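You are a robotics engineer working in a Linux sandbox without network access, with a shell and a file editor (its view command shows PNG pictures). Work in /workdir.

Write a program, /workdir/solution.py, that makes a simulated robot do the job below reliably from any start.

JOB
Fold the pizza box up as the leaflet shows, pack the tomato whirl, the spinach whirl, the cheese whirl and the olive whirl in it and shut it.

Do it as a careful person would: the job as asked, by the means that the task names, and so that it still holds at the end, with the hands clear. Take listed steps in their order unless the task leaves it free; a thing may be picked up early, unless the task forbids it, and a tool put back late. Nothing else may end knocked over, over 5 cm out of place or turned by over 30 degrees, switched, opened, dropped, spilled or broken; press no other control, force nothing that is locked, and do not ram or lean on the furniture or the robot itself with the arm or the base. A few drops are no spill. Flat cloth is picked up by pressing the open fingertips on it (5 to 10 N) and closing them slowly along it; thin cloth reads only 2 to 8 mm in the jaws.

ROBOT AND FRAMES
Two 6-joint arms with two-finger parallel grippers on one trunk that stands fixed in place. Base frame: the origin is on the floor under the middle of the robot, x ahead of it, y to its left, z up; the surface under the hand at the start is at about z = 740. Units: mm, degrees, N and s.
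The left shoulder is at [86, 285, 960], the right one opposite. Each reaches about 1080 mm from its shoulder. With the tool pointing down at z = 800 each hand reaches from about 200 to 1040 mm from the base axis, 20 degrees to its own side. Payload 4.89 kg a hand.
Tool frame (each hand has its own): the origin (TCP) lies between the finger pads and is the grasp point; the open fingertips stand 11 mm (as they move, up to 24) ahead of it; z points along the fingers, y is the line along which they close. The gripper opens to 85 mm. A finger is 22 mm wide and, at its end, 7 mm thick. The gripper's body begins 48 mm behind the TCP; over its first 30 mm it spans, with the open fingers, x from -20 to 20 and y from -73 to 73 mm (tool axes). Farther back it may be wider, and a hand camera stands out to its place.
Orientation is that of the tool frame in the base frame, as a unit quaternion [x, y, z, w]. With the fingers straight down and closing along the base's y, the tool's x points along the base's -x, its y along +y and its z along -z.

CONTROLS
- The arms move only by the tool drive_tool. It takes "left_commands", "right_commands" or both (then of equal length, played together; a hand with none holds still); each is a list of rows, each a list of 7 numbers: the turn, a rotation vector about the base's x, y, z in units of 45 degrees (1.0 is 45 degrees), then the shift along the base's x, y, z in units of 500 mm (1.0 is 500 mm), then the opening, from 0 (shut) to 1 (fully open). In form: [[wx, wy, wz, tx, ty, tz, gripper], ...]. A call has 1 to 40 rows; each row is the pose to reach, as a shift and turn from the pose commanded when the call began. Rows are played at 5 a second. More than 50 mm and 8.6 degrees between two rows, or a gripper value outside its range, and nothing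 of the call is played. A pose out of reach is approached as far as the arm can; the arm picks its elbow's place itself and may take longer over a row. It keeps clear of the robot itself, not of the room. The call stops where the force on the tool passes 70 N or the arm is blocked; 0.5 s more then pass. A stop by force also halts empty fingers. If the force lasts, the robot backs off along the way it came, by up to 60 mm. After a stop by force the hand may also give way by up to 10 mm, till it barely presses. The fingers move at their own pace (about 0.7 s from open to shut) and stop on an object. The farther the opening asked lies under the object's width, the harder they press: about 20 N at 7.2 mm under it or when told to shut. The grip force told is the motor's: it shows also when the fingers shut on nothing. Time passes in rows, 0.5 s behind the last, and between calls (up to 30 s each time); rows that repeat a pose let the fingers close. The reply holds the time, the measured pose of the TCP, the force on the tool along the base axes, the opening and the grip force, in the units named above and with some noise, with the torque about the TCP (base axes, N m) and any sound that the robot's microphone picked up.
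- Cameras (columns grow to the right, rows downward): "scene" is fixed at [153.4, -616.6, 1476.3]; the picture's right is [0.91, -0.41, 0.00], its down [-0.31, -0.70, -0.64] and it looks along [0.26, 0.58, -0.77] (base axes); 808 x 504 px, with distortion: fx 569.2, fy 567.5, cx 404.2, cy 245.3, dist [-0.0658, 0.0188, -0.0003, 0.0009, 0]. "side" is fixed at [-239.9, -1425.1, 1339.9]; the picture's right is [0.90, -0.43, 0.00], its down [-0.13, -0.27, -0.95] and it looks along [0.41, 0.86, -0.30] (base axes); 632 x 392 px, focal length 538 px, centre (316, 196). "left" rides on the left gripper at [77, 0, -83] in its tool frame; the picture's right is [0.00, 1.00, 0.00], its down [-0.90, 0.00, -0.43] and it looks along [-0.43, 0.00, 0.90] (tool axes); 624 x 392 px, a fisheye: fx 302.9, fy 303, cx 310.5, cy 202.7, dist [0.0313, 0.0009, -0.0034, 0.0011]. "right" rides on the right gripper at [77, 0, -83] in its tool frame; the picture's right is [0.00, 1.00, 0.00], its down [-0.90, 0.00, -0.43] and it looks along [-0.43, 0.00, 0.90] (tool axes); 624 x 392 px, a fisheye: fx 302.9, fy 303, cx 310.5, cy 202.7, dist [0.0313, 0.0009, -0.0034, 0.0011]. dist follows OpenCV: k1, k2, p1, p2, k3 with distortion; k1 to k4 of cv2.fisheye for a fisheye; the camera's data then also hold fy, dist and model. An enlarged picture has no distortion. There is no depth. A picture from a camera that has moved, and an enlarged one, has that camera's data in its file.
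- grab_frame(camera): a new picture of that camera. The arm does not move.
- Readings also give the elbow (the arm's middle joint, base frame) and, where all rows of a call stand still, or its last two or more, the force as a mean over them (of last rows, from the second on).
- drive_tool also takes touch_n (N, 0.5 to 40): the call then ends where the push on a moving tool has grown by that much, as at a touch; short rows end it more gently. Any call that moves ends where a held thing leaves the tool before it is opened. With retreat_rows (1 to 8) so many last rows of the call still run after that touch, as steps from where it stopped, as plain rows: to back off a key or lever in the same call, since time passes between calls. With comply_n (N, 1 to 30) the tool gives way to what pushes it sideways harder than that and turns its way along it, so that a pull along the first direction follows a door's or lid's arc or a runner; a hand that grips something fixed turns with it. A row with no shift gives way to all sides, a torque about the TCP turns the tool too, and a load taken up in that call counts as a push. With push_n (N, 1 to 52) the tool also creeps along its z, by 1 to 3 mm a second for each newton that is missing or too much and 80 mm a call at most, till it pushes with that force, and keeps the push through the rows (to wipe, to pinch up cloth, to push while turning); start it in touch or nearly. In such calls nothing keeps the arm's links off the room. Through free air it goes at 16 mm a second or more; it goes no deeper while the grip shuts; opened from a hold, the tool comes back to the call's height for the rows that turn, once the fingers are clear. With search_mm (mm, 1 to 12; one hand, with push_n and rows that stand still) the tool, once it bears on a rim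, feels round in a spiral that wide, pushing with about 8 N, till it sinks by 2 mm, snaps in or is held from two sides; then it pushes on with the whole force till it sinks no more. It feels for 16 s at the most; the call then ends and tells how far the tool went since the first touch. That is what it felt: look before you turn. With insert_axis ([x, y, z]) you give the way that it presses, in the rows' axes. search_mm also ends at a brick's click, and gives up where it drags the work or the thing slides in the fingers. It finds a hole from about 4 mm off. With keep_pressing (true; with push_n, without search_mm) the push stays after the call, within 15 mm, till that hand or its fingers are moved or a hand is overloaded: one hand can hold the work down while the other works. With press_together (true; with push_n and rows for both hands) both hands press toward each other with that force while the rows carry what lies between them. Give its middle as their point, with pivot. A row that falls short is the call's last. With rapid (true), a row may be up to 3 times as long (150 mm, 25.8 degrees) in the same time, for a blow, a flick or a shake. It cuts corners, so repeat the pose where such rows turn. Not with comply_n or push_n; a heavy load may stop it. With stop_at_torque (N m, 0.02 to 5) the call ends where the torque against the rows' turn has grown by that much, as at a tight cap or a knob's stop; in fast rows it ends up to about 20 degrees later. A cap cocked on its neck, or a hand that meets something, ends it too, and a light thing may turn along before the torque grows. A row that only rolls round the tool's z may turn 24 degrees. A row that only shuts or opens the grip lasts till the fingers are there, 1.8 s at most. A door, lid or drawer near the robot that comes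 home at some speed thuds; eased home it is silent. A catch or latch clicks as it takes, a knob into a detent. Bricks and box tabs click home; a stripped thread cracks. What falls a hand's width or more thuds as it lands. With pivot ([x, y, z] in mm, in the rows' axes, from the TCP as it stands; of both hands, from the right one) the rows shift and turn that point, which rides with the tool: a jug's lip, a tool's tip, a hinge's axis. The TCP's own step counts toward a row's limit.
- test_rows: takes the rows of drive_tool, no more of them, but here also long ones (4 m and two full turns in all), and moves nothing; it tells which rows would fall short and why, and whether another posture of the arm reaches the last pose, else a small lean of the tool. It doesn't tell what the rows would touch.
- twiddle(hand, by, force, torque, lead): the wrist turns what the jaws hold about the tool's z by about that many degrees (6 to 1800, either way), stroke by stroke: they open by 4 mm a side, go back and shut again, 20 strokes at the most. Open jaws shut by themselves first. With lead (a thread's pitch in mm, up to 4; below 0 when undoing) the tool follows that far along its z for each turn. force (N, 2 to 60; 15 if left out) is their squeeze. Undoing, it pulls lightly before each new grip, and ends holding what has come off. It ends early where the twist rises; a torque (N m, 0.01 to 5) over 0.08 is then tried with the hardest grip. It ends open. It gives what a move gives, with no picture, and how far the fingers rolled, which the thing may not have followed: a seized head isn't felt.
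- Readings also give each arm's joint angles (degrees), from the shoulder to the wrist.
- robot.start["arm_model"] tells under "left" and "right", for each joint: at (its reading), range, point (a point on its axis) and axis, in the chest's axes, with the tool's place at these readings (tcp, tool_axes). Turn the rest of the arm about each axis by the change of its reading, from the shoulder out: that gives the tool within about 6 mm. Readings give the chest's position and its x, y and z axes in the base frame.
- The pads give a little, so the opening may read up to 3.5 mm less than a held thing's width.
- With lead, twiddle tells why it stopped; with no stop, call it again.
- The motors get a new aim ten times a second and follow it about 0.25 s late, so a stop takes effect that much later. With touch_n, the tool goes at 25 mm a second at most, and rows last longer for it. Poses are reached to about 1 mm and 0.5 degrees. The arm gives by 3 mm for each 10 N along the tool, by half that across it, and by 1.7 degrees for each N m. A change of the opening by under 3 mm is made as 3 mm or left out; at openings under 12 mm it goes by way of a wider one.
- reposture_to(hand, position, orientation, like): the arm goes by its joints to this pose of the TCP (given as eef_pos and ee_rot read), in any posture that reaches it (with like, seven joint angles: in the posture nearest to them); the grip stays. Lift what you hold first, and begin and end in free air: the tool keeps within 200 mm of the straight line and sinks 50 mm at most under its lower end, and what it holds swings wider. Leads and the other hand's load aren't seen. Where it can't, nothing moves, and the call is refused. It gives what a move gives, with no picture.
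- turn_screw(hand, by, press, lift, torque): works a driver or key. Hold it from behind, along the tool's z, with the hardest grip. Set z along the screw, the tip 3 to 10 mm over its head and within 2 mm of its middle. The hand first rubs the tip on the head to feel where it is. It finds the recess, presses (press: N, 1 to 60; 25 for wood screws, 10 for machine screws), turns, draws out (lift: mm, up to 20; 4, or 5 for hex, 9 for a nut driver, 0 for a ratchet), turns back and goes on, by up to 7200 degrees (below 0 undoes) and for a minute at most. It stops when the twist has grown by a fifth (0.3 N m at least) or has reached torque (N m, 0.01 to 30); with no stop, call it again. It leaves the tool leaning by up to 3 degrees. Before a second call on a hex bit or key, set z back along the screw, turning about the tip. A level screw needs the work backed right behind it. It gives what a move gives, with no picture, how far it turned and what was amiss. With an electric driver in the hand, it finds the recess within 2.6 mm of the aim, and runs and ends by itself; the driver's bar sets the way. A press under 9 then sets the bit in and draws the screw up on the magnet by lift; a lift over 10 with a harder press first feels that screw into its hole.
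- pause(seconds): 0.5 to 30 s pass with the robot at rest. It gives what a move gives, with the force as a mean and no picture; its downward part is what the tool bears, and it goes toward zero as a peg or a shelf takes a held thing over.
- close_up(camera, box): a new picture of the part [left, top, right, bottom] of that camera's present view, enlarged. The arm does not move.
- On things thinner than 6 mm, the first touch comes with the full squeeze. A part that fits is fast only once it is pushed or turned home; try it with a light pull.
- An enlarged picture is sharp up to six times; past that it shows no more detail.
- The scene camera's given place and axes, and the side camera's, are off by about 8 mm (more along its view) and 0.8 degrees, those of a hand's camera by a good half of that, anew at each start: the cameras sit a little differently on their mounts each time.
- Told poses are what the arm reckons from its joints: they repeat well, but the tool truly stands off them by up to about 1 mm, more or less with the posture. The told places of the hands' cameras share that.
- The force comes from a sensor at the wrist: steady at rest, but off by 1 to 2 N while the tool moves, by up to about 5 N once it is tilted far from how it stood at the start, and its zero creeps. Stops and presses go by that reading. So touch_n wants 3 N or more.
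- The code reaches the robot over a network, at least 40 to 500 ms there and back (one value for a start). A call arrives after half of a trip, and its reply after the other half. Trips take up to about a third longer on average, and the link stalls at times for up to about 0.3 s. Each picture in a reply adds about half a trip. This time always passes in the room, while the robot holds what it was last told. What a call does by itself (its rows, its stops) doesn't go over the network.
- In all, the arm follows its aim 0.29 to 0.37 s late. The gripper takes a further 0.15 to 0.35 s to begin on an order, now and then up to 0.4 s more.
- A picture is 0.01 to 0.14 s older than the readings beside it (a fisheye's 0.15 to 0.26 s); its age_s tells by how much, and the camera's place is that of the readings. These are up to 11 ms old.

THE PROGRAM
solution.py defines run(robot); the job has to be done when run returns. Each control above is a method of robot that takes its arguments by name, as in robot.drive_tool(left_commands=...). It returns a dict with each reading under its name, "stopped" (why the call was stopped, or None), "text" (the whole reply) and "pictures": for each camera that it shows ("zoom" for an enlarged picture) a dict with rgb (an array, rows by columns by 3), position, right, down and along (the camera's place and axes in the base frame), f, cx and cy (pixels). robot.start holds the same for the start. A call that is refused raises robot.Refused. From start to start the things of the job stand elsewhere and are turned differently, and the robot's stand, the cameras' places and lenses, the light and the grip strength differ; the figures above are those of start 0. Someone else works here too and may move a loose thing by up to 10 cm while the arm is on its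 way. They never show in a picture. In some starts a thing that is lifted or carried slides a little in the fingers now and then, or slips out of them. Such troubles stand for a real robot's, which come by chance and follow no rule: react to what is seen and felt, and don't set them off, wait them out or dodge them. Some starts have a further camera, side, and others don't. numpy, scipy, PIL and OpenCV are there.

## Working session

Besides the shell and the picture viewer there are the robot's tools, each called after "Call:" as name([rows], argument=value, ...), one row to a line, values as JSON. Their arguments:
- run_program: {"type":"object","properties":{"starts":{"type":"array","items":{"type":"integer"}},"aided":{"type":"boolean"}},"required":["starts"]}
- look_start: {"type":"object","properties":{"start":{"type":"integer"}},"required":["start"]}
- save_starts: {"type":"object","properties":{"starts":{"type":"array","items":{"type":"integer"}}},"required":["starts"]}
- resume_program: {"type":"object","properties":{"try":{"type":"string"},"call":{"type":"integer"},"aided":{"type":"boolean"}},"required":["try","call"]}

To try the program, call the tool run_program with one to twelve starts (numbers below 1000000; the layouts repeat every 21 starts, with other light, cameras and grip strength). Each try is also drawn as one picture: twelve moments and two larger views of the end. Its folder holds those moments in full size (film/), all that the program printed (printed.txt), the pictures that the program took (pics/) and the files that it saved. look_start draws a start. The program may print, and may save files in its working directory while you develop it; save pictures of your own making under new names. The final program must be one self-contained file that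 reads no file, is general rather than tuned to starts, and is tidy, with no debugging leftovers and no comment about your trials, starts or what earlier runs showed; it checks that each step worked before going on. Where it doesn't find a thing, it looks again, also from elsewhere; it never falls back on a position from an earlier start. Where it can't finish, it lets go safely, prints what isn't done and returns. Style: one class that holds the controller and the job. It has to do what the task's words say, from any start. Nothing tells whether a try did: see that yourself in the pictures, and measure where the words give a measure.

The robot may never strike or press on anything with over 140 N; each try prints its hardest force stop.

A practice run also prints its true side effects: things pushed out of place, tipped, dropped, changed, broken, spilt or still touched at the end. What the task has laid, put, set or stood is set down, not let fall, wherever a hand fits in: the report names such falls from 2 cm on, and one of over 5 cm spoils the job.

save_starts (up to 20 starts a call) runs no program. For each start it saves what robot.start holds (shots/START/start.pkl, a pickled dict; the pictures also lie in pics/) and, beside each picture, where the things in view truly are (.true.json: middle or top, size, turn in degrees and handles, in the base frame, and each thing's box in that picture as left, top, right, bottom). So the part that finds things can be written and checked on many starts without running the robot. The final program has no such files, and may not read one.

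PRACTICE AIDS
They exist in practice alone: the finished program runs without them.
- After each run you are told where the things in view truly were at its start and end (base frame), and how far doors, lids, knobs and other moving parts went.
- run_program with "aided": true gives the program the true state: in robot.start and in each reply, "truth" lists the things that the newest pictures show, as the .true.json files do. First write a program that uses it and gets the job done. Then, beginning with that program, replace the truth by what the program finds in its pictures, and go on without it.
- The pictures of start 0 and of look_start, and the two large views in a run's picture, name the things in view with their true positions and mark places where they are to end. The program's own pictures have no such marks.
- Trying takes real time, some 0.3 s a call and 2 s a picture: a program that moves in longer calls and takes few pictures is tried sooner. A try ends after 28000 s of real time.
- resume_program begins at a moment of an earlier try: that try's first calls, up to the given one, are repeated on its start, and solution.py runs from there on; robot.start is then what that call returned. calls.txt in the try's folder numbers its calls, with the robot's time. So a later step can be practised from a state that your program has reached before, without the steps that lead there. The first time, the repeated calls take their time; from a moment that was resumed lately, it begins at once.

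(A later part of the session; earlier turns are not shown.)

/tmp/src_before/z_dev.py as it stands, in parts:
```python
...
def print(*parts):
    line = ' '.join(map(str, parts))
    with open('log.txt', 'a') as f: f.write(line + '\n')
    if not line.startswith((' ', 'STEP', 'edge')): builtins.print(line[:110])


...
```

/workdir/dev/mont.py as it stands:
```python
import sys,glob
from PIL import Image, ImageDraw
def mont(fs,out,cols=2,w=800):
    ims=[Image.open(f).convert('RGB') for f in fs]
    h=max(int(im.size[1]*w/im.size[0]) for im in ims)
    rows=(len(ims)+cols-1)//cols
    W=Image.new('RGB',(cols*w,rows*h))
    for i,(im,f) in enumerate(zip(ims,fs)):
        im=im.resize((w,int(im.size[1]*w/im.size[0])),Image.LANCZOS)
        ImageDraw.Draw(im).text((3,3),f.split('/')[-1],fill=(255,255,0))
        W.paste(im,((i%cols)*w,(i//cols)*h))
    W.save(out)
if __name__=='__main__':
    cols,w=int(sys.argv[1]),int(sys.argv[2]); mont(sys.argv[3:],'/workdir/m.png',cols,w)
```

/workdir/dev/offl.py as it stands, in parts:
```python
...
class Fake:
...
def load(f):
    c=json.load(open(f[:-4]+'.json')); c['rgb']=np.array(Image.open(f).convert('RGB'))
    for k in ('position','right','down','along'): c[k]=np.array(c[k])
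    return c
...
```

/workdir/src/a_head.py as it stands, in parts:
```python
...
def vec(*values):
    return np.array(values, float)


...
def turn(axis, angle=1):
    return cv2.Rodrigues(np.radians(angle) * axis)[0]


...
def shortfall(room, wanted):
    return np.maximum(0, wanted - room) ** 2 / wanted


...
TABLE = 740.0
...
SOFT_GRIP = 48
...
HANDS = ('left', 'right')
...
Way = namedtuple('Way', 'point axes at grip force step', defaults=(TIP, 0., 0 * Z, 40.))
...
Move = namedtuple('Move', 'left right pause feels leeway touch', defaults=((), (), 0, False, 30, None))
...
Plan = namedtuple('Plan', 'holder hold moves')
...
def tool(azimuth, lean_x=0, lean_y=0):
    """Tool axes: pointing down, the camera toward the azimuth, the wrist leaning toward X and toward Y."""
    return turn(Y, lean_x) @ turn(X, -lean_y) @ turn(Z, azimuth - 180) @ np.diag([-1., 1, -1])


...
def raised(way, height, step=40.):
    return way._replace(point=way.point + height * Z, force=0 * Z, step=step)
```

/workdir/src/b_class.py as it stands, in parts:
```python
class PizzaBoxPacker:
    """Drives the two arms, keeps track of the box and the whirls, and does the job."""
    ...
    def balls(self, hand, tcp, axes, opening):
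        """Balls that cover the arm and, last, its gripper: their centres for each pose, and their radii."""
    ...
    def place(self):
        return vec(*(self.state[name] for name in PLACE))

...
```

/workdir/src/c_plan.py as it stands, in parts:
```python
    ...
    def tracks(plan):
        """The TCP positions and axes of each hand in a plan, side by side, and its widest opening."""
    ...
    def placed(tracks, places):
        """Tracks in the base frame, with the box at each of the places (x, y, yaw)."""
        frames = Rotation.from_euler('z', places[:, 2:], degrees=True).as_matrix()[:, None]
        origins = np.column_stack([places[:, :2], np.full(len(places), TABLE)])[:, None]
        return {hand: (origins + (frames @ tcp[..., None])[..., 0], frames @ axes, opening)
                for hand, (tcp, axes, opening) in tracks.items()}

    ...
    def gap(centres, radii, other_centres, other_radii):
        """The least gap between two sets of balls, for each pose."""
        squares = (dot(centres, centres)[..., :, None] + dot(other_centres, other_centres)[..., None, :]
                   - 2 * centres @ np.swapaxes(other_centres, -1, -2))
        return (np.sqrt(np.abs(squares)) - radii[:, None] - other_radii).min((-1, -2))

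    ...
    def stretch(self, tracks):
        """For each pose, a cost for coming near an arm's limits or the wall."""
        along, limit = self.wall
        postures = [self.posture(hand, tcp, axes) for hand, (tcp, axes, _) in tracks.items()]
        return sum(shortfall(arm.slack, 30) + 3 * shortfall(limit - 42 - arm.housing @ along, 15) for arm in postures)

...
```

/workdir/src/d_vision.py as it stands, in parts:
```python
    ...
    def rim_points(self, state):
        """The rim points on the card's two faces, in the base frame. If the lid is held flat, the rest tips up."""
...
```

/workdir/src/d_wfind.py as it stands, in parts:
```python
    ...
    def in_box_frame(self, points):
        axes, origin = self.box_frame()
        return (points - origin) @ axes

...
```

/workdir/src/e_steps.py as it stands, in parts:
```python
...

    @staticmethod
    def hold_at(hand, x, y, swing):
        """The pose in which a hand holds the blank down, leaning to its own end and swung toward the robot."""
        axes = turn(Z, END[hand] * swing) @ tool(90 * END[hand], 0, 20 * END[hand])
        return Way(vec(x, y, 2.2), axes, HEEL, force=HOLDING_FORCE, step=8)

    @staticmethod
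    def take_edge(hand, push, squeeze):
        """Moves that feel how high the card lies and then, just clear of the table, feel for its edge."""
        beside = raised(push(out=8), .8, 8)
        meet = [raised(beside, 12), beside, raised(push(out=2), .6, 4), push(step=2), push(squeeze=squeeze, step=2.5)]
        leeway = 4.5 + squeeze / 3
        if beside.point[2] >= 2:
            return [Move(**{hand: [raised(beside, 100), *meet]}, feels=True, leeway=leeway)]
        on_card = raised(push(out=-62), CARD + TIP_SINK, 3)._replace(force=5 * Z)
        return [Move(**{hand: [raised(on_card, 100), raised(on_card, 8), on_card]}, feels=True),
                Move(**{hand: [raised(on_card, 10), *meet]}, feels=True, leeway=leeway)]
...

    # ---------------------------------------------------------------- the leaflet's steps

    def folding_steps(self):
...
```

```bash
cd /workdir && for r in runs/054_* runs/059_* runs/063_* runs/065_* runs/066_*; do m=$(grep -hE 'whirl' $r/printed.txt | cut -c1-70 | tr '\n' ';'); n=$(grep -c 'left the tool' $r/calls.txt); [ -n "$m" -o "$n" != 0 ] && echo "$r $n $m"; done; ls -d runs/054_* runs/059_* runs/063_* runs/065_* runs/066_* | wc -l; grep -h -B1 -A1 'left the tool' runs/06[35]*/log.txt | cut -c1-220 | head -40
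```

```text
runs/054_start15 0 tomato whirl: stopped in row 8 (left hand): the force on the tool chan;
runs/054_start19 0 tomato whirl: stopped in row 6 (left hand): the held thing left the to;tomato whirl: stopped in row 6 (left hand): the held thing left the to;tomato whirl: stopped in row 6 (left hand): the held thing left the to;tomato whirl: stopped in row 6 (left hand): the held thing left the to;cheese whirl: stopped in row 6 (left hand): the held thing left the to;cheese whirl: stopped in row 6 (left hand): the held thing left the to;cheese whirl: stopped in row 6 (left hand): the held thing left the to;olive whirl: stopped in row 6 (left hand): the held thing left the too;olive whirl: stopped in row 9 (left hand): the held thing left the too;
runs/054_start3 0 tomato whirl: stopped in row 6 (left hand): the held thing left the to;cheese whirl: stopped in row 2 (left hand): the held thing left the to;
runs/059_start0 0 Not done: near wing, flap, lid, tomato whirl, spinach whirl, cheese w;
runs/059_start18 0 olive whirl: it is not where it was;
runs/059_start2 0 olive whirl: it is not where it was;olive whirl: it is not where it was;olive whirl: it is not where it was;olive whirl: it is not where it was;olive whirl: it is not where it was;olive whirl: it is not where it was;olive whirl: it is not where it was;olive whirl: it does not get into the box;Not done: olive whirl, wings in, lid shut.;
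runs/059_start4 0 spinach whirl: it is not where it was;spinach whirl: it is not where it was;spinach whirl: it is not where it was;
runs/059_start5 0 spinach whirl: it does not stay in the fingers;
runs/059_start8 0 spinach whirl: it is not where it was;
runs/065_start421 0 spinach whirl: it does not stay in the fingers;
runs/065_start423 0 tomato whirl: it does not stay in the fingers;cheese whirl: it does not stay in the fingers;
runs/065_start438 0 tomato whirl: stopped in row 10 (left hand): the force on the tool cha;
runs/066_start637 0 Not done: near wing, flap, lid, tomato whirl, spinach whirl, cheese wh;
runs/066_start643 0 cheese whirl: it does not stay in the fingers;cheese whirl: not to be seen: cheese whirl;Not done: cheese whirl, olive whirl, wings in, lid shut.;
runs/066_start644 0 tomato whirl: stopped in row 9 (left hand): the force on the tool chan;
49
  #247 l [-0.3  0.2  0.1] [0.4 0.7 0.3] o72.5 g0.0 nw=41 
   >> stopped in row 6 (left hand): the held thing left the tool; the commanded pose is now the measured one
  #248 l [ 0.6  0.2 -0.5] [0.5 0.9 0. ] o50.8 g3.8  
--
  #312 l [ 0.5 -0.2  0.4] [ 0.6 -0.6  0.7] o72.5 g0.1  
   >> stopped in row 6 (left hand): the held thing left the tool; the commanded pose is now the measured one
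  #313 l [ 0.5 -0.2  0.6] [ 0.4 -0.3  0.9] o57.5 g0.0  
--
  #251 l [-0.8  0.3 -0.2] [-0.6 -0.1 -0.8] o72.6 g0.0  [ 1.   0.5 -0.3]
   >> stopped in row 6 (left hand): the held thing left the tool; the commanded pose is now the measured one
  #252 l [-0.7  0.2 -0.6] [-0.8 -0.1  0. ] o58.1 g0.1  [ 1.   0.5 -0.3]
--
  #275 l [-0.   0.4 -0.6] [-0.7  0.7 -0.3] o72.6 g0.1  
   >> stopped in row 6 (left hand): the held thing left the tool; the commanded pose is now the measured one
  #276 l [-0.2  0.1 -1.2] [-0.9  0.5 -0.7] o49.8 g1.3  
--
  #252 l [ 0.5  0.2 -0.1] [ 1.3 -0.1  0.3] o72.5 g0.2  [ 0.4 -0.7 -0.1]
   >> stopped in row 6 (left hand): the held thing left the tool; the commanded pose is now the measured one
  #253 l [ 0.5  0.4 -0.6] [1.  0.5 0.2] o48.8 g0.7  [ 0.4 -0.7 -0.1]
--
  #274 l [0.4 0.1 0.1] [1.1 0.4 0.6] o72.5 g0.1  [-0.1 -0.  -0.1]
   >> stopped in row 5 (left hand): the held thing left the tool; the commanded pose is now the measured one
  #275 l [ 0.4  0.1 -0.1] [0.9 0.4 0.2] o48.8 g1.1  [-0.1 -0.  -0.1]
--
  #296 l [-0.3 -0.5 -0.2] [1.2 0.3 0.5] o72.5 g0.1  [ 0.  -0.  -0.2]
   >> stopped in row 4 (left hand): the held thing left the tool; the commanded pose is now the measured one
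  #297 l [-0.4 -0.6  0.2] [1.  0.2 0.2] o52.3 g0.1  [ 0.  -0.  -0.2]
--
  #231 l [ 0.1  0.5 -0.3] [0.5 0.3 0.5] o72.5 g0.1  
   >> stopped in row 6 (left hand): the held thing left the tool; the commanded pose is now the measured one
  #232 l [ 0.2  0.5 -0.7] [ 0.2  0.5 -0.3] o49.3 g1.6  
--
  #253 l [ 0.4 -0.4 -0.2] [0.4 0.6 0.2] o72.5 g0.1  
   >> stopped in row 6 (left hand): the held thing left the tool; the commanded pose is now the measured one
  #254 l [ 0.3 -0.5 -0.4] [0.2 0.6 0.5] o50.7 g6.4  
--
  #276 l [ 0.  -0.4  0.6] [0.5 0.3 0.3] o72.5 g0.0  [ 1.4  1.5 -0.3]
   >> stopped in row 6 (left hand): the held thing left the tool; the commanded pose is now the measured one
  #277 l [-0.1 -0.2 -0.1] [0.1 0.9 0.1] o49.3 g0.6  [ 1.4  1.5 -0.3]
--
```

```bash
cd /workdir && sed -n 345,372p runs/066_start643/calls.txt | cut -c1-200; python3 dev/mont.py 2 624 runs/066_start643/pics/349_left.png runs/066_start643/pics/374_left.png runs/066_start643/pics/379_left.png runs/066_start643/pics/387_left.png
```

```text
345 717.2 s drive_tool
```

View /workdir/m.png

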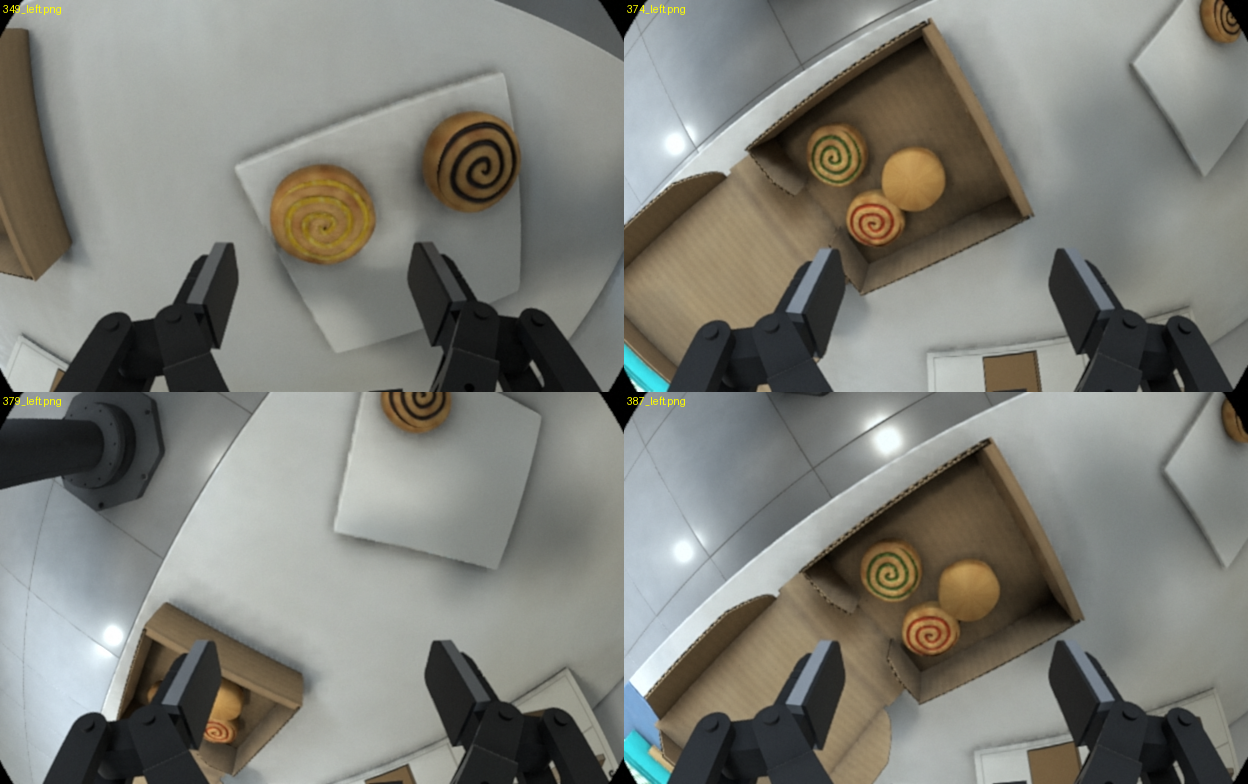

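```bash
cd /workdir && python3 - <<'EOF'
def sub(path, a, b):
    s = open(path).read(); assert s.count(a) == 1, (path, a, s.count(a)); open(path, 'w').write(s.replace(a, b))
sub('src/e_steps.py', '''    # ---------------------------------------------------------------- the leaflet's steps
''', '''    @staticmethod
    def plan_turn_over(spot, hand, azimuth):
        """Turns a whirl on the table over by two quarter turns, standing it on its rim in between."""
        leans = np.linspace(-55, 35, 7)
        axes = [turn(Z, azimuth) @ tool(0, lean) for lean in leans]
        moves = []
        for start, end, lying in ((11.5, 28, axes[0]), (27, 12.5, axes[-1])):
            arc = [Way(spot + 42 * Z, turned, 10 * Z - 8 * Z @ lying, SOFT_GRIP) for turned in axes]
            taken, left = raised(arc[0], start - 42, 8), raised(arc[-1], end - 42, 5)
            moves += [[way._replace(grip=68) for way in (*arc[::-1], taken)], [taken] * 6,
                      [arc[0]._replace(step=8), *arc, left], [left._replace(grip=68)] * 6]
        moves[0][:-2] = [raised(moves[0][-1], 100)]
        return Plan(None, None, [Move(**{hand: ways}) for ways in (*moves, [raised(moves[-1][0], 100, 15)])])

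    # ---------------------------------------------------------------- the leaflet's steps
''')
EOF
cat > dev/t34.py <<'EOF'
exec(open('/workdir/dev/offl.py').read())
done=set()
for run in sorted(glob.glob('/workdir/runs/06[35]_*'))+sorted(glob.glob('/workdir/runs/059_*')):
    lay=int(run.split('start')[1])%21
    if lay in done: continue
    notes=pickle.load(open(run+'/notes.pkl','rb'))
    ns=[n for c,n in sorted(notes.items()) if n['state']['back wall']>28 and n['state']['flap']>70]
    if not ns: continue
    done.add(lay); n=ns[0]
    j=PizzaBoxPacker(Fake(n['reading'])); j.state.update(n['state']); j.whirls=dict(n['whirls']); j.wall=n['wall']
    W=np.array(list(j.whirls.values())); ring=np.array([turn(Z,a)@X*24+30*Z for a in range(0,360,45)])
    obst=np.vstack([j.rim_points(j.state)[1],(W[:,None]+ring).reshape(-1,3)])
    R=[]
    for x,y,hand,az in product((0,30),(160,175),HANDS,range(-120,121,10)):
        tr=j.placed(j.tracks(j.plan_turn_over(vec(x,y,0),hand,az)),j.place()[None])
        s=j.stretch(tr).max(); b=j.balls(hand,*tr[hand]); g=j.gap(*b,obst,0).min()
        R.append((s+3*shortfall(g,20),x,y,hand,az,s,g,(b[0][...,2]-b[1]-TABLE)[...,:22].min()))
    R.sort()
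    print(lay,j.place(),'whirl y %.0f'%j.in_box_frame(W)[:,1].min(),*['| %.0f (%d,%d) %s %d s%.0f g%.0f z%.0f'%r for r in (R[0],[r for r in R if r[1:3]==(0,175)][0],[r for r in R if r[1:3]==(0,160)][0])])
EOF
python3 dev/t34.py
```

```text
0 [404.9 -67.4  -8.6] whirl y 266 | 1 (0,160) left -80 s0 g17 z122 | 2 (0,175) right -10 s0 g17 z95 | 1 (0,160) left -80 s0 g17 z122
10 [595.8 -87.4   4.9] whirl y 272 | 1 (0,160) left -100 s0 g17 z122 | 2 (0,175) right -10 s0 g17 z49 | 1 (0,160) left -100 s0 g17 z122
12 [662.7 -32.9   4.1] whirl y 261 | 2 (30,160) left -100 s0 g17 z122 | 14 (0,175) right -30 s4 g12 z82 | 2 (0,160) left -100 s0 g17 z122
13 [699.4  67.7   4.7] whirl y 283 | 1 (0,160) left -80 s0 g17 z121 | 33 (0,175) left -90 s0 g5 z122 | 1 (0,160) left -80 s0 g17 z121
14 [596.1 -25.3   4.2] whirl y 271 | 2 (30,160) left -100 s0 g16 z122 | 6 (0,175) right -10 s2 g15 z53 | 2 (0,160) left -100 s0 g16 z122
16 [698.2   2.9   7. ] whirl y 293 | 1 (0,160) left -90 s0 g17 z122 | 36 (0,175) left -90 s0 g4 z122 | 1 (0,160) left -90 s0 g17 z122
17 [ 646.3 -129.7    1.9] whirl y 280 | 2 (0,160) left -80 s0 g16 z79 | 3 (0,175) right -10 s0 g15 z46 | 2 (0,160) left -80 s0 g16 z79
2 [697.8  14.2   6.7] whirl y 286 | 1 (0,160) left -100 s0 g17 z122 | 33 (0,175) left -90 s0 g5 z122 | 1 (0,160) left -100 s0 g17 z122
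20 [650.3 -34.1   4.6] whirl y 310 | 1 (30,160) left -90 s0 g17 z122 | 7 (0,175) right -30 s0 g13 z82 | 1 (0,160) left -90 s0 g17 z122
6 [595.9 -61.9   5.6] whirl y 276 | 1 (0,160) left -100 s0 g17 z122 | 2 (0,175) right -10 s0 g16 z50 | 1 (0,160) left -100 s0 g17 z122
9 [593.7 -43.2   5.1] whirl y 304 | 1 (0,160) left -100 s0 g17 z122 | 2 (0,175) right -10 s0 g16 z52 | 1 (0,160) left -100 s0 g17 z122
1 [406.1 -56.6  -9.9] whirl y 311 | 1 (0,160) left -100 s0 g17 z122 | 2 (0,175) right -10 s0 g16 z98 | 1 (0,160) left -100 s0 g17 z122
3 [642.7 -59.5   4.6] whirl y 346 | 1 (0,160) left -100 s0 g17 z122 | 7 (0,175) right -20 s1 g14 z61 | 1 (0,160) left -100 s0 g17 z122
4 [493.3  89.    7.3] whirl y 204 | 3 (30,175) right -40 s0 g15 z122 | 4 (0,175) right -20 s0 g15 z87 | 15 (0,160) left -70 s0 g10 z121
5 [494.5 -60.4   3.7] whirl y 330 | 1 (0,160) left -100 s0 g17 z122 | 2 (0,175) right -10 s0 g16 z61 | 1 (0,160) left -100 s0 g17 z122
7 [ 582.6 -293.5  -37.5] whirl y 250 | 2 (0,160) left -90 s0 g16 z122 | 3 (0,175) right -10 s0 g16 z86 | 2 (0,160) left -90 s0 g16 z122
8 [698.3  79.3   2.7] whirl y 377 | 1 (0,160) left -80 s0 g17 z122 | 30 (0,175) left -90 s0 g6 z122 | 1 (0,160) left -80 s0 g17 z122
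11 [ 572.8 -308.3  -41.4] whirl y 275 | 3 (30,175) right -10 s0 g16 z86 | 3 (0,175) right -10 s0 g16 z91 | 4 (0,160) left -90 s2 g16 z122
15 [756.5 -65.    4.8] whirl y 279 | 2 (30,160) left -100 s0 g17 z122 | 29 (0,175) left -90 s0 g6 z116 | 2 (0,160) left -100 s0 g17 z122
18 [719.7  60.3   1.2] whirl y 229 | 5 (30,175) left -40 s0 g14 z46 | 31 (0,175) left -30 s21 g12 z38 | 72 (0,160) left -30 s26 g2 z38
19 [700.5   1.    2.7] whirl y 286 | 1 (0,160) left -100 s0 g17 z122 | 33 (0,175) left -90 s0 g5 z122 | 1 (0,160) left -100 s0 g17 z122
```

```bash
cd /workdir && ls src && wc -l src/* && cat src/a_head.py src/d_wfind.py
```

```text
a_head.py
b_class.py
c_plan.py
d_vision.py
d_wfind.py
e_steps.py
f_job.py
z_dev.py
  189 src/a_head.py
  163 src/b_class.py
  127 src/c_plan.py
  161 src/d_vision.py
   74 src/d_wfind.py
  335 src/e_steps.py
  327 src/f_job.py
  106 src/z_dev.py
 1482 total
"""Folds the pizza box as its leaflet shows, packs the four whirls and shuts the lid.

Lengths are in mm, angles in degrees, forces in N. The box frame has its origin on the table under the
middle of the box's floor: Y runs to the front wall, X to the side far from the robot, Z up.

The blank is found by fitting a model of its panels to the card's outline in the hand cameras. For each fold one
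hand holds the card down while the other bends a panel past its angle, as card springs back; the model is then
fitted again, and a fold that has not taken is repeated.
"""
from collections import namedtuple
from contextlib import contextmanager, suppress
from functools import partial
from itertools import cycle, product

import cv2
import numpy as np
from numpy.lib.stride_tricks import sliding_window_view
from scipy.ndimage import map_coordinates
from scipy.optimize import linear_sum_assignment
from scipy.spatial.transform import Rotation


def vec(*values):
    return np.array(values, float)


def sin(angle):
    return np.sin(np.radians(angle))


def cos(angle):
    return np.cos(np.radians(angle))


def length(v):
    return np.linalg.norm(v, axis=-1)


def unit(v):
    return v / (length(v)[..., None] + 1e-9)


def dot(a, b):
    return np.sum(a * b, axis=-1)


def turn(axis, angle=1):
    return cv2.Rodrigues(np.radians(angle) * axis)[0]


def turn_between(start, end):
    return np.degrees(Rotation.from_matrix(end @ start.T).as_rotvec())


def mirrored(half):
    return half + [(-x, y) for x, y in reversed(half)]


def padded(items, count):
    return items + items[-1:] * (count - len(items))


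def shortfall(room, wanted):
    return np.maximum(0, wanted - room) ** 2 / wanted


X, Y, Z = np.eye(3)
TABLE = 740.0

# The card: its thickness, the torque at which a crease yields, and the logarithm of its red over its blue.
CARD, CREASE_TORQUE, CARD_TINT = 3.0, 255., 0.42

# The blank, lying flat: how far its creases and edges are from the middle of the floor, and each panel's parent,
# its direction from its crease, that crease's distance and its outline.
SIDE, FRONT, BACK, EAR, WING, LID, FLAP = 81.5, 86.5, 86.5, 83.2, 77.2, 134.4, 297.7
SIDE_EDGE, WING_EDGE, FLAP_EDGE = 129.8, 116.7, 337
Panel = namedtuple('Panel', 'parent outward crease outline')
PANELS = {
    'floor': Panel(None, Y, -BACK, mirrored([(SIDE, FRONT), (SIDE, -BACK)])),
    'front wall': Panel('floor', Y, FRONT, mirrored([(81, FRONT), (81, 134.5)])),
    'wall top': Panel('front wall', Y, 134.5, mirrored([(79, 134.5), (79, 141.4)])),
    'inner wall': Panel('wall top', Y, 141.4, mirrored([(78.5, 141.4), (76, 186), (60, 186), (58, 189), (30, 189),
                                                        (28, 186)])),
    'back wall': Panel('floor', -Y, BACK, mirrored([(81, -BACK), (81, -LID)])),
    'lid': Panel('back wall', -Y, LID, mirrored([(WING, -LID), (WING, -FLAP)])),
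    'flap': Panel('lid', -Y, FLAP, mirrored([(71.5, -FLAP), (60, -FLAP_EDGE)])),
}
FLANKS = {'far': 1, 'near': -1}
PANELS.update({
    f'{flank} {name}': Panel(parent, outward, crease, [(sign * x, y) for x, y in outline])
    for flank, sign in FLANKS.items() for name, parent, outward, crease, outline in (
        ('side', 'floor', sign * X, SIDE, [(SIDE, EAR), (SIDE_EDGE, EAR), (SIDE_EDGE, -EAR), (SIDE, -EAR)]),
        ('front ear', f'{flank} side', Y, EAR, [(85, EAR), (85, 141.6), (118, 141.6), (127.6, 121), (127.6, EAR)]),
        ('back ear', f'{flank} side', -Y, EAR, [(85, -EAR), (85, -138.3), (118, -138.3), (127.6, -118),
                                                (127.6, -EAR)]),
        ('wing', 'lid', sign * X, WING, [(WING, -141), (92.5, -148), (109.5, -170), (WING_EDGE, -185),
                                         (WING_EDGE, -275), (WING, -290.5)]))})
FLAT = dict.fromkeys(PANELS, 0.)
PLACE = ('x', 'y', 'yaw')

# The whirls, in packing order, with the hue of each (the logarithms of red over green and of green over blue);
# their places in the box, the heights of their middles, and the opening that holds one without a dent.
HUES = {'tomato': vec(.43, .49), 'spinach': vec(.19, .56), 'cheese': vec(.25, .71), 'olive': vec(.27, .45)}
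SPOTS = np.array([(33, -35, 0), (-33, -35, 0), (33, 31, 0), (-33, 31, 0)], float)
ON_BOARD, IN_BOX = 21.5, 14.5
SOFT_GRIP = 48

# The arms and their grippers; gripper points are in tool axes, from the TCP, and balls are (x, y, z, radius).
HANDS = ('left', 'right')
OTHER = {'left': 'right', 'right': 'left'}
END = {'left': 1, 'right': -1}
ARM_BASE = {hand: vec(60, 420 * END[hand], 960) for hand in HANDS}
UPPER_ARM, FOREARM, WRIST_OFFSET, WRIST_LINK, TOOL_LENGTH = 425, 392, 134, 100, 242
JOINT_GIVE = vec(.22, .41, .1, 2.2, 2., 8.) * 1e-6
TIP = 23.9 * Z
HEEL, TOE = TIP + 11 * X, TIP - 11 * X
FINGER_CORNERS = np.array([TIP + (a * x, b * y, -back)
                           for x, y, back in ((11, 5.5, 0), (11, 5.5, 24), (7, 12, 7), (7, 12, 24))
                           for a in (1, -1) for b in (1, -1)])
FINGER_BALLS = np.array([(0, 3, 12, 12), (0, 4, -4, 13), (0, 9, -20, 15), (0, 18, -36, 16)], float)
HAND_BALLS = np.array([(0, 42, -62, 21), (0, -42, -62, 21), (0, 0, -62, 28), (80, 0, -95, 28), (45, 0, -112, 20)]
                      + [(0, 0, z, 42) for z in (-105, -145, -185, -225, -262)], float)
PARKED = {hand: vec(420, 330 * END[hand], TABLE + 270) for hand in HANDS}
WORKSPACE_MIDDLE = vec(650, -100, 0)

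# The force that a hand feels while it holds the blank down, and how far under the card a fingertip aims at an edge.
HOLDING_FORCE = 44 * Z
TIP_SINK = 0.25

Posture = namedtuple('Posture', 'slack housing pivots hinges')
View = namedtuple('View', 'camera data rgb tint card seen')

# A way point: the tool's point `at` goes to `point`, where the tool is to feel `force`, by `step` mm a row.
Way = namedtuple('Way', 'point axes at grip force step', defaults=(TIP, 0., 0 * Z, 40.))
# A move: way points for each hand that moves, a pause after them, whether they end by feeling for a surface,
# by how much the force at their end may differ from the expected one, and the push on the way that stops them.
Move = namedtuple('Move', 'left right pause feels leeway touch', defaults=((), (), 0, False, 30, None))
# A plan: the hand that holds the blank down and where, and the moves.
Plan = namedtuple('Plan', 'holder hold moves')
# A step: what makes its plan, the choices for that (the better first), the angles that it leaves, the limits within
# which they must lie, the sound that it must make, and the angles that it leaves if it is broken off.
Step = namedtuple('Step', 'name planner choices leaves limits sound halfway', defaults=({}, {}, '', None))


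class Trouble(Exception):
    """A step did not go as planned."""


class Slip(Trouble):
    """The fingers have lost touch with what they held."""


def tool(azimuth, lean_x=0, lean_y=0):
    """Tool axes: pointing down, the camera toward the azimuth, the wrist leaning toward X and toward Y."""
    return turn(Y, lean_x) @ turn(X, -lean_y) @ turn(Z, azimuth - 180) @ np.diag([-1., 1, -1])


def leading(axes, direction):
    """The corner or edge of the shut fingers' tip that lies farthest in a direction."""
    ahead = FINGER_CORNERS[:4] @ axes.T @ direction
    return FINGER_CORNERS[:4][ahead > ahead.max() - .3].mean(0)


def panel_frame(name, angles):
    """The turn and shift that take a panel from the flat blank to its place in the box frame."""
    if name is None:
        return np.eye(3), 0 * Z
    panel = PANELS[name]
    axes, shift = panel_frame(panel.parent, angles)
    crease = panel.outward * panel.crease + CARD / 2 * Z
    fold = turn(np.cross(panel.outward, Z), angles.get(name, 0))
    return axes @ fold, shift + axes @ (crease - fold @ crease)


def on_panel(name, point, angles):
    """Where a point of the flat blank goes with its panel, and how the panel is turned."""
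    axes, shift = panel_frame(name, angles)
    return axes @ point + shift, axes


def moving(move):
    """The way points of each hand that has any in a move."""
    return {hand: getattr(move, hand) for hand in HANDS if getattr(move, hand)}


def raised(way, height, step=40.):
    return way._replace(point=way.point + height * Z, force=0 * Z, step=step)



    def find_box(self, views, spans, step):
        """Looks for the box within the spans (x, y, yaw) round its last place, from coarse to fine."""
        spans, step = vec(*spans), vec(step, step, step / 3)
        while step[0] > 4:
            counts = np.ceil(spans / step)
            self.search(views, **{name: self.state[name] + np.arange(-count, count + 1) * size
                                  for name, count, size in zip(PLACE, counts, step)})
            spans, step = step, step / 2

    def find_table_edge(self, views, origin, headings):
        """The heading and distance of a table edge near a point on the table: a long, sharp drop in light."""
        depths, sideways = np.arange(-480, -30, 3.), np.arange(-400, 401, 16.)
        best, edge = 0, None
        for heading in headings:
            inward, along, _ = turn(Z, heading).T
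            votes = 0
            for view in views:
                pixels = self.project(view, origin + depths[:, None, None] * inward + sideways[:, None] * along)
                light = self.sample(view.rgb[..., 2], pixels, 1.)
                bare = self.sample(view.seen * (view.card < .5), pixels) > .9
                drop = 1 - light[:-3] / light[3:]
                drop -= np.maximum(np.abs(np.roll(drop, -4, 0)), 0)
                votes = np.maximum(votes, np.clip(drop * 5, 0, 1) * bare[3:] * bare[:-3])
            votes = np.convolve(votes.sum(1), np.ones(3) / 3, 'same')
            if votes.max() > best:
                best, edge = votes.max(), (heading, origin @ inward + depths[votes.argmax()] + 4.5)
        return edge if best > 9 else None

    def find_whirls(self, view):
        """The whirls in a picture, by name: round, more orange than what lies about them, of their filling's hue."""
        pitch, steps = 1.5, np.arange(-220, 221)
        camera = self.camera_pose(view.camera, view.data, self.state)[0]
        points = camera * (X + Y) + TABLE * Z + pitch * (steps[:, None, None] * X + steps[:, None] * Y)
        slant = length((points - camera)[..., :2]) / (camera[2] - TABLE)
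        height = np.where(self.inside(points, 85), IN_BOX, ON_BOARD)[..., None]
        low, middle, top = (self.project(view, points + (height + rise) * Z) for rise in (-7, 0, 7))
        radius = pitch * np.hypot(*np.mgrid[-26:27, -26:27])

        def mean(image, inner, outer):
            ring = (inner <= radius) & (radius <= outer)
            return cv2.filter2D(image.astype(np.float32), -1, ring / ring.sum())

        dough = np.log(view.rgb[..., 0]) + 2 * np.clip(view.tint, 0, .7)
        dough = np.min([cv2.morphologyEx(self.sample(dough, pixels), cv2.MORPH_CLOSE, np.ones((3, 3)))
                        for pixels in (low, top)], 0)
        in_sight = ((mean(self.sample(view.seen, middle), 0, 24) > .8)
                    & (mean(self.sample(view.seen, top), 0, 16) > .95)
                    & (mean(dough > 0, 0, 33) > .98)
                    & (slant < np.where(self.inside(points), .9, 1.4)))
        orange = mean(self.sample(view.tint, middle) > .52, 0, 24) > .75
        contrast = (mean(dough, 21, 25) - mean(dough, 29, 33)) * orange * in_sight
        colours = np.stack([self.sample(view.rgb[..., i], top, 4.) for i in range(3)], -1)
        logs = np.log(colours)
        richness = logs[..., 0] - logs[..., 2] + length(logs - cv2.GaussianBlur(logs, (0, 0), 3))
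        centres, misfits = [], np.zeros((0, len(HUES)))
        while contrast.max() > .2:
            centre = points[np.unravel_index(contrast.argmax(), contrast.shape)]
            distance = length(points - centre)
            hue = -np.diff(np.log(colours[distance < 16].mean(0)))
            if np.median(richness[distance < 16]) > .77 and (contrast.max() > .55 or self.inside(centre)):
                centres.append(centre)
                misfits = np.vstack([misfits, [length(hue - known) for known in HUES.values()]])
            contrast[distance < 48] = 0
        return {list(HUES)[kind]: centres[index] for index, kind in zip(*linear_sum_assignment(misfits))
                if misfits[index, kind] < min(.15, misfits[index].min() + .03)}

    def in_box_frame(self, points):
        axes, origin = self.box_frame()
        return (points - origin) @ axes

    def inside(self, points, within=62):
        """Whether points in the base frame lie over the box's floor."""
        return np.abs(self.in_box_frame(points))[..., :2].max(-1) < within
```

```bash
cd /workdir && cat src/f_job.py
```

```text
    # ---------------------------------------------------------------- looking about

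    def measure(self, views, changed=()):
        """Fits the box's place and its bent panels to the pictures; returns the share of its outline that fits."""
        for name in changed:
            self.search(views, **{name: [self.state[name], *range(0, 110, 8)]})
        bent = {name: 10 if name in changed else 3 for name in PANELS if self.state[name] or name in changed}
        return self.fit(views, {'x': 4, 'y': 4, 'yaw': 2, **bent})

    def locate(self, *guesses):
        """Looks at the box, from elsewhere if need be, with guesses at its folds. Says whether it lies as it did."""
        before, place, stood = dict(self.state), self.place(), dict(self.stands)
        for attempt in range(4):
            if attempt:
                self.travel(**{hand: self.box_lookout(hand, self.hold, 120 + 30 * attempt, 40 * (attempt - 2))
                               for hand in HANDS if hand != self.holder or attempt == 3})
            views, fits = self.look(), []
            for moved, angles in product((False, True), guesses or [{}]):
                if fits and max(fit[0] for fit in fits) > (.78 if moved else .9):
                    break
                self.state = {**before, **angles}
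                if moved:
                    self.find_box(views, (120, 120, 30), 40)
                fits.append((self.measure(views, angles) - .025 * len(fits), self.state))
            support, self.state = max(fits, key=lambda fit: fit[0])
            if support > .62:
                if 0 < attempt < 3:
                    self.travel(**{hand: stood[hand] for hand in HANDS if hand != self.holder})
                return attempt < 3 and length(self.place() - place) < 8
            self.state = before
        raise Trouble('the box is not to be seen as it should be')

    def survey(self):
        """Finds the blank, learns how the hand cameras sit on their mounts, and finds the table's edge."""
        first = [self.make_view(camera, self.robot.start['pictures'][camera]) for camera in ('scene', *HANDS)]
        for swivels in ((-60, 60, 0), (-40, 70, 15), (-70, 40, -15)):
            self.state.update(zip(PLACE, WORKSPACE_MIDDLE))
            self.find_box(first, (300, 420, 60), 60)
            views = []
            for swivel, above in zip(swivels, (170, 130, 90)):
                self.travel(**{hand: self.box_lookout(hand, above=above, swivel=END[hand] * swivel) for hand in HANDS})
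                views += self.look()
            self.find_box(views, (20, 20, 6), 20)
            mounts = {(hand, i): 5 if i < 3 else .7 for hand in HANDS for i in range(6)}
            support = self.fit(views, {'x': 15, 'y': 15, 'yaw': 5, **mounts})
            self.table_edge = self.find_table_edge(views, self.box_frame()[1], np.arange(-70, 71, 1.))
            if support > .85 and self.table_edge:
                self.wall = self.wall_limit(self.table_edge[0])
                return views
            first = views[-2:] + self.look(['scene'])
        raise Trouble('the blank or the table is not to be seen')

    def look_over(self, place, swivel=0):
        """Takes the nearer hand, its fingers open, over a place on the table and the other one out of its way."""
        def distance(hand):
            return length(ARM_BASE[hand] - place) + length(self.pose(hand)[0] - place) / 2 - 60 * END[hand]

        hand = min(HANDS, key=distance)
        self.travel_alone(hand, self.lookout(hand, place, 150, swivel)._replace(grip=85))
        return hand

    def seek_whirls(self, names):
        """Looks where the whirls were last seen and then about the table, till the named ones are found."""
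        heading, distance = self.table_edge
        inward, along, _ = turn(Z, heading).T
        beside = self.box_frame()[1] @ along
        places = [self.whirls[name] for name in names if name in self.whirls][:1]
        sweep = (220, 340), (120, 200), (300, 420), (100, 420), (250, 120), (100, 0), (220, -250)
        places += [(distance + depth) * inward + (beside + offset) * along + TABLE * Z for depth, offset in sweep]
        missing = set(names)
        for place, swivel in zip(places, cycle((0, 40, -40))):
            found = self.find_whirls(*self.look([self.look_over(place, swivel)]))
            self.whirls.update(found)
            missing -= set(found)
            if not missing:
                return
        raise Trouble(f'not to be seen: {", ".join(sorted(missing))} whirl')

    # ---------------------------------------------------------------- making room

    def best_place(self, steps):
        """The place for the blank at which all steps are best reached, clear of the whirls and the table's back."""
        heading, distance = self.table_edge
        inward, along, _ = turn(Z, heading).T
        start = self.place()
        grid = np.array(list(product(np.arange(80, 126, 15), np.arange(-150, 151, 15), np.arange(-24, 25, 4))))
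        centres = (distance + grid[:, :1]) * inward + (start[:2] @ along[:2] + grid[:, 1:2]) * along
        places = np.column_stack([centres[:, :2], heading + grid[:, 2]])
        cost = (120 - grid[:, 0]) / 10 + np.abs(grid[:, 1]) / 50 + np.abs(grid[:, 2]) / 4

        def outline(places, points):
            return self.placed({'box': (points, np.eye(3), 0)}, places)['box'][0]

        cost += 5 * shortfall(distance + 265 - (outline(places, self.rim[::3]) @ inward).max(1), 10)
        cost += 5 * shortfall(outline(places, vec(-30, -170, 0)[None])[:, 0] @ inward - distance, 30)
        whirls = np.array(list(self.whirls.values()))
        for t, wanted in ((.3, 60), (.6, 70), (1, 95)):
            gap = self.gap(outline(start + t * (places - start), self.rim[::3]), np.zeros(1), whirls, 0)
            cost += 10 * shortfall(gap, wanted)
        total = cost
        for count, thorough in ((500, False), (30, True)):
            keep = np.argsort(total)[:count]
            places, cost, total, angles = places[keep], cost[keep], cost[keep], dict(FLAT)
            for step in steps:
                total = total + np.min([rating for _, rating in self.ratings(step, angles, places, 3, thorough)], 0)
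                angles.update(step.leaves)
        return places[total.argmin()]

    def drag_to(self, goal):
        """Slides the flat blank to its working place."""
        step = Step('drag', self.plan_drag, dict(across=(-30, 10, 50), left_swing=(0, 30, 60), right_swing=(0, 30)))
        for _ in range(4):
            if (np.abs(goal - self.place()) < (10, 10, 2.5)).all():
                return
            with self.guarded('sliding the blank'):
                down, = step.planner(self.state, **self.choose(step, np.linspace(self.place(), goal, 7))).moves
                self.approach(down)
                self.play(down)
                path = np.linspace(self.place(), goal, 7)
                self.go(Move(**{hand: [self.in_base(ways[-1]._replace(step=12), place) for place in path]
                                for hand, ways in moving(down).items()}))
                self.state.update(zip(PLACE, goal))
            self.travel(**{hand: self.box_lookout(hand) for hand in HANDS})
            self.locate()

    def make_ready(self):
        """Finds the things of the job and the table's left end, and lays the blank where both arms reach it well."""
        views = self.survey()
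        self.seek_whirls(HUES)
        heading = self.table_edge[0]
        end = self.find_table_edge(views + self.views, np.mean(list(self.whirls.values()), 0), [heading - 90])
        self.wall = self.wall_limit(heading, -end[1] if end else 0)
        self.drag_to(self.best_place(self.folding_steps() + self.closing_steps()))

    # ---------------------------------------------------------------- folding

    @contextmanager
    def guarded(self, what, **openings):
        """Where something goes wrong, says so, opens the fingers as told and gently lifts all but a holding hand."""
        try:
            yield
        except Trouble as trouble:
            print(f'{what}: {trouble}')
            ways = {hand: way._replace(grip=max(way.grip, openings.get(hand, 0)))
                    for hand, way in self.stands.items() if hand != self.holder}
            with suppress(Trouble):
                self.go(Move(**{hand: [raised(way, 1), raised(way, 15, 5), raised(way, 70, 25)]
                                for hand, way in ways.items()}))

    def approach(self, move, watch=None):
        """Takes the hands to where a move begins, and follows the box if it has been moved meanwhile."""
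        for _ in range(3):
            goals = {hand: self.in_base(ways[0]) for hand, ways in moving(move).items()}
            lookouts = {hand: self.box_lookout(hand, watch) for hand in HANDS if watch and hand not in goals}
            self.travel(**goals, **lookouts)
            if self.holder or self.locate():
                return
        raise Trouble('the box does not keep still')

    def take_hold(self, hand, hold):
        """Puts a hand down on the box to hold it, while the other one watches."""
        if hand == self.holder and np.allclose(hold.point, self.hold.point) and np.allclose(hold.axes, self.hold.axes):
            return
        down = Move(**{hand: [raised(hold, 100), raised(hold, 55)]})
        self.approach(down, hold)
        self.play(down, Move(**{hand: [raised(hold, 12)]}, touch=8), Move(**{hand: [hold]}))
        self.holder, self.hold = hand, hold
        if not self.locate():
            self.holder = self.hold = None
            raise Trouble('the box has moved')

    def work(self, step):
        """Does a step, looks at the result, and does it again if need be: in another way, unless it is getting on."""
        self.heard, failed = '', []
        for _ in range(7):
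            before, played = {name: self.state[name] for name in step.leaves}, False
            choices = self.choose(step, failed=failed)
            plan = partial(step.planner, **choices)
            holder, hold, _ = first = plan(self.state)
            with self.guarded(step.name, **{hand: widest for hand, (_, _, widest) in self.tracks(first).items()}):
                if holder:
                    self.take_hold(holder, hold)
                self.approach(plan(self.state).moves[0])
                self.play(*plan(self.state).moves)
                played = True
            self.travel(**{hand: self.box_lookout(hand, self.hold) for hand in HANDS if hand != self.holder})
            guesses = (step.leaves, before) if played else (before, step.leaves)
            self.locate(*guesses, *filter(None, [step.halfway]))
            standing = all(low <= self.state[name] <= high for name, (low, high) in step.limits.items())
            if standing and step.sound in self.heard:
                return
            if not played or all(self.state[name] < before[name] + 2 for name in step.limits):
                failed.append(choices)
        raise Trouble('it does not stay as it should')

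    # ---------------------------------------------------------------- packing

    def other_whirls(self, name):
        return self.in_box_frame(np.array([place for other, place in self.whirls.items() if other != name]))

    def packed(self, name):
        """Whether a whirl lies in a corner of the box, where it leaves room for the others."""
        off_middle = np.abs(self.in_box_frame(self.whirls[name]) - SPOTS.mean(0))[:2]
        return self.inside(self.whirls[name]) and off_middle.min() > 24

    def grip_choices(self, name):
        """The hands and the directions from which a whirl can be taken without touching the others or the box."""
        rim = self.in_box_frame(self.rim_points(self.state)[1]) * vec(1, 1, .3)
        azimuths = np.array(sorted(range(100, 261, 20), key=lambda azimuth: abs(azimuth - 189)))
        jaws = np.array([[turn(Z, azimuth) @ (side * 43 * Y) for side in (1, -1)] for azimuth in azimuths])
        fingers = self.in_box_frame(self.whirls[name]) + jaws, np.zeros(1)
        room = np.minimum(self.gap(*fingers, self.other_whirls(name), 27), self.gap(*fingers, rim, 2))
        roomy = azimuths[room >= min(17, room.max() - 2)]
        return dict(hand=HANDS, azimuth=roomy, lean=range(0, 31, 5), turned=(45, -45))

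    def firmly_held(self, hand):
        """Whether the fingers hold a whirl, by readings that have come to rest."""
        for _ in range(6):
            opening = self.reading[hand + '_opening']
            self.call('pause', seconds=.5)
            if self.holds_whirl(hand) and abs(self.reading[hand + '_opening'] - opening) < .7:
                return True
        return False

    def convey(self, hand, move):
        """Plays a move with a whirl in the fingers, and goes on after a slip if the whirl is still in them."""
        for _ in range(3):
            done = False
            with suppress(Slip):
                self.play(move)
                done = True
            if not self.firmly_held(hand):
                break
            if done:
                return
        raise Trouble('it does not stay in the fingers')

    def set_down(self, hand):
        """Lowers a held whirl till it lies, and lets it go."""
        tcp, axes = self.pose(hand)
        down = Move(**{hand: [Way(tcp * (X + Y) + (TABLE + 26.5) * Z, axes, 0 * Z, SOFT_GRIP, step=5)]}, touch=5)
        with suppress(Trouble):
            for _ in range(3):
                with suppress(Slip):
                    self.go(down)
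                    break
        way = self.stands[hand]._replace(grip=60)
        self.go(Move(**{hand: [*[way] * 5, raised(way, 35, 15), raised(way, 90)]}))

    def close_in(self, name):
        """Brings a hand close over a whirl, following it by sight; returns the choices for taking it."""
        for _ in range(3):
            choices = self.choose(Step(name, partial(self.plan_whirl, name), self.grip_choices(name)))
            hand, source = choices['hand'], self.whirls[name]
            over, near, *_ = self.plan_whirl(name, self.state, **choices).moves
            self.travel_alone(hand, self.in_base(getattr(over, hand)[0]))
            self.play(near)
            found = self.find_whirls(*self.look([hand]))
            self.whirls.update(found)
            if name not in found:
                self.seek_whirls([name])
            elif length(found[name] - source) < 15:
                return choices
        raise Trouble('it does not stay where it is seen')

    def carry(self, name):
        """Takes a whirl to the box, looking before it sets it down. If that cannot be done, puts it back."""
        choices = self.close_in(name)
        hand, source = choices['hand'], self.whirls[name]
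        over, near, down, grip, lift, bring = self.plan_whirl(name, self.state, **choices).moves
        hover = self.in_base(getattr(over, hand)[0])
        self.play(near, down)
        try:
            for move in (grip, lift, bring):
                self.convey(hand, move)
            if not self.locate():
                self.approach(bring)
            self.convey(hand, bring)
        except Trouble:
            self.whirls[name] = self.pose(hand)[0] * (X + Y) + TABLE * Z
            if self.firmly_held(hand):
                self.travel(**{hand: hover._replace(point=source + 80 * Z, grip=SOFT_GRIP)})
                self.set_down(hand)
                self.whirls[name] = source
            raise
        self.set_down(hand)

    def pack(self, name):
        """Packs a whirl, and sees to it that those before it still lie as they should."""
        names = list(HUES)[:list(HUES).index(name) + 1]
        waiting = [name]
        for _ in range(7):
            with self.guarded(f'{waiting[0]} whirl'):
                self.carry(waiting[0])
            hand = self.look_over(self.box_frame()[1])
            self.locate()
            found = self.find_whirls(self.views[HANDS.index(hand)])
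            self.whirls.update(found)
            if set(names) - set(found):
                self.seek_whirls([name for name in names if name not in found])
            waiting = [name for name in names if not self.packed(name)]
            if not waiting:
                return
        raise Trouble('it does not get into the box')

    # ---------------------------------------------------------------- the job

    def do_job(self):
        tasks = [('finding the blank', self.make_ready),
                 *((step.name, partial(self.work, step)) for step in self.folding_steps()),
                 *((f'{name} whirl', partial(self.pack, name)) for name in HUES),
                 *((step.name, partial(self.work, step)) for step in self.closing_steps())]
        for index, (name, task) in enumerate(tasks):
            try:
                task()
            except Trouble as trouble:
                print(f'{name}: {trouble}\nNot done: {", ".join(name for name, _ in tasks[index:])}.')
                break
        else:
            print('The box is folded, packed and shut.')
        with suppress(Trouble):
            self.travel(**{hand: self.parked(hand) for hand in HANDS})


def run(robot):
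    PizzaBoxPacker(robot).do_job()
```

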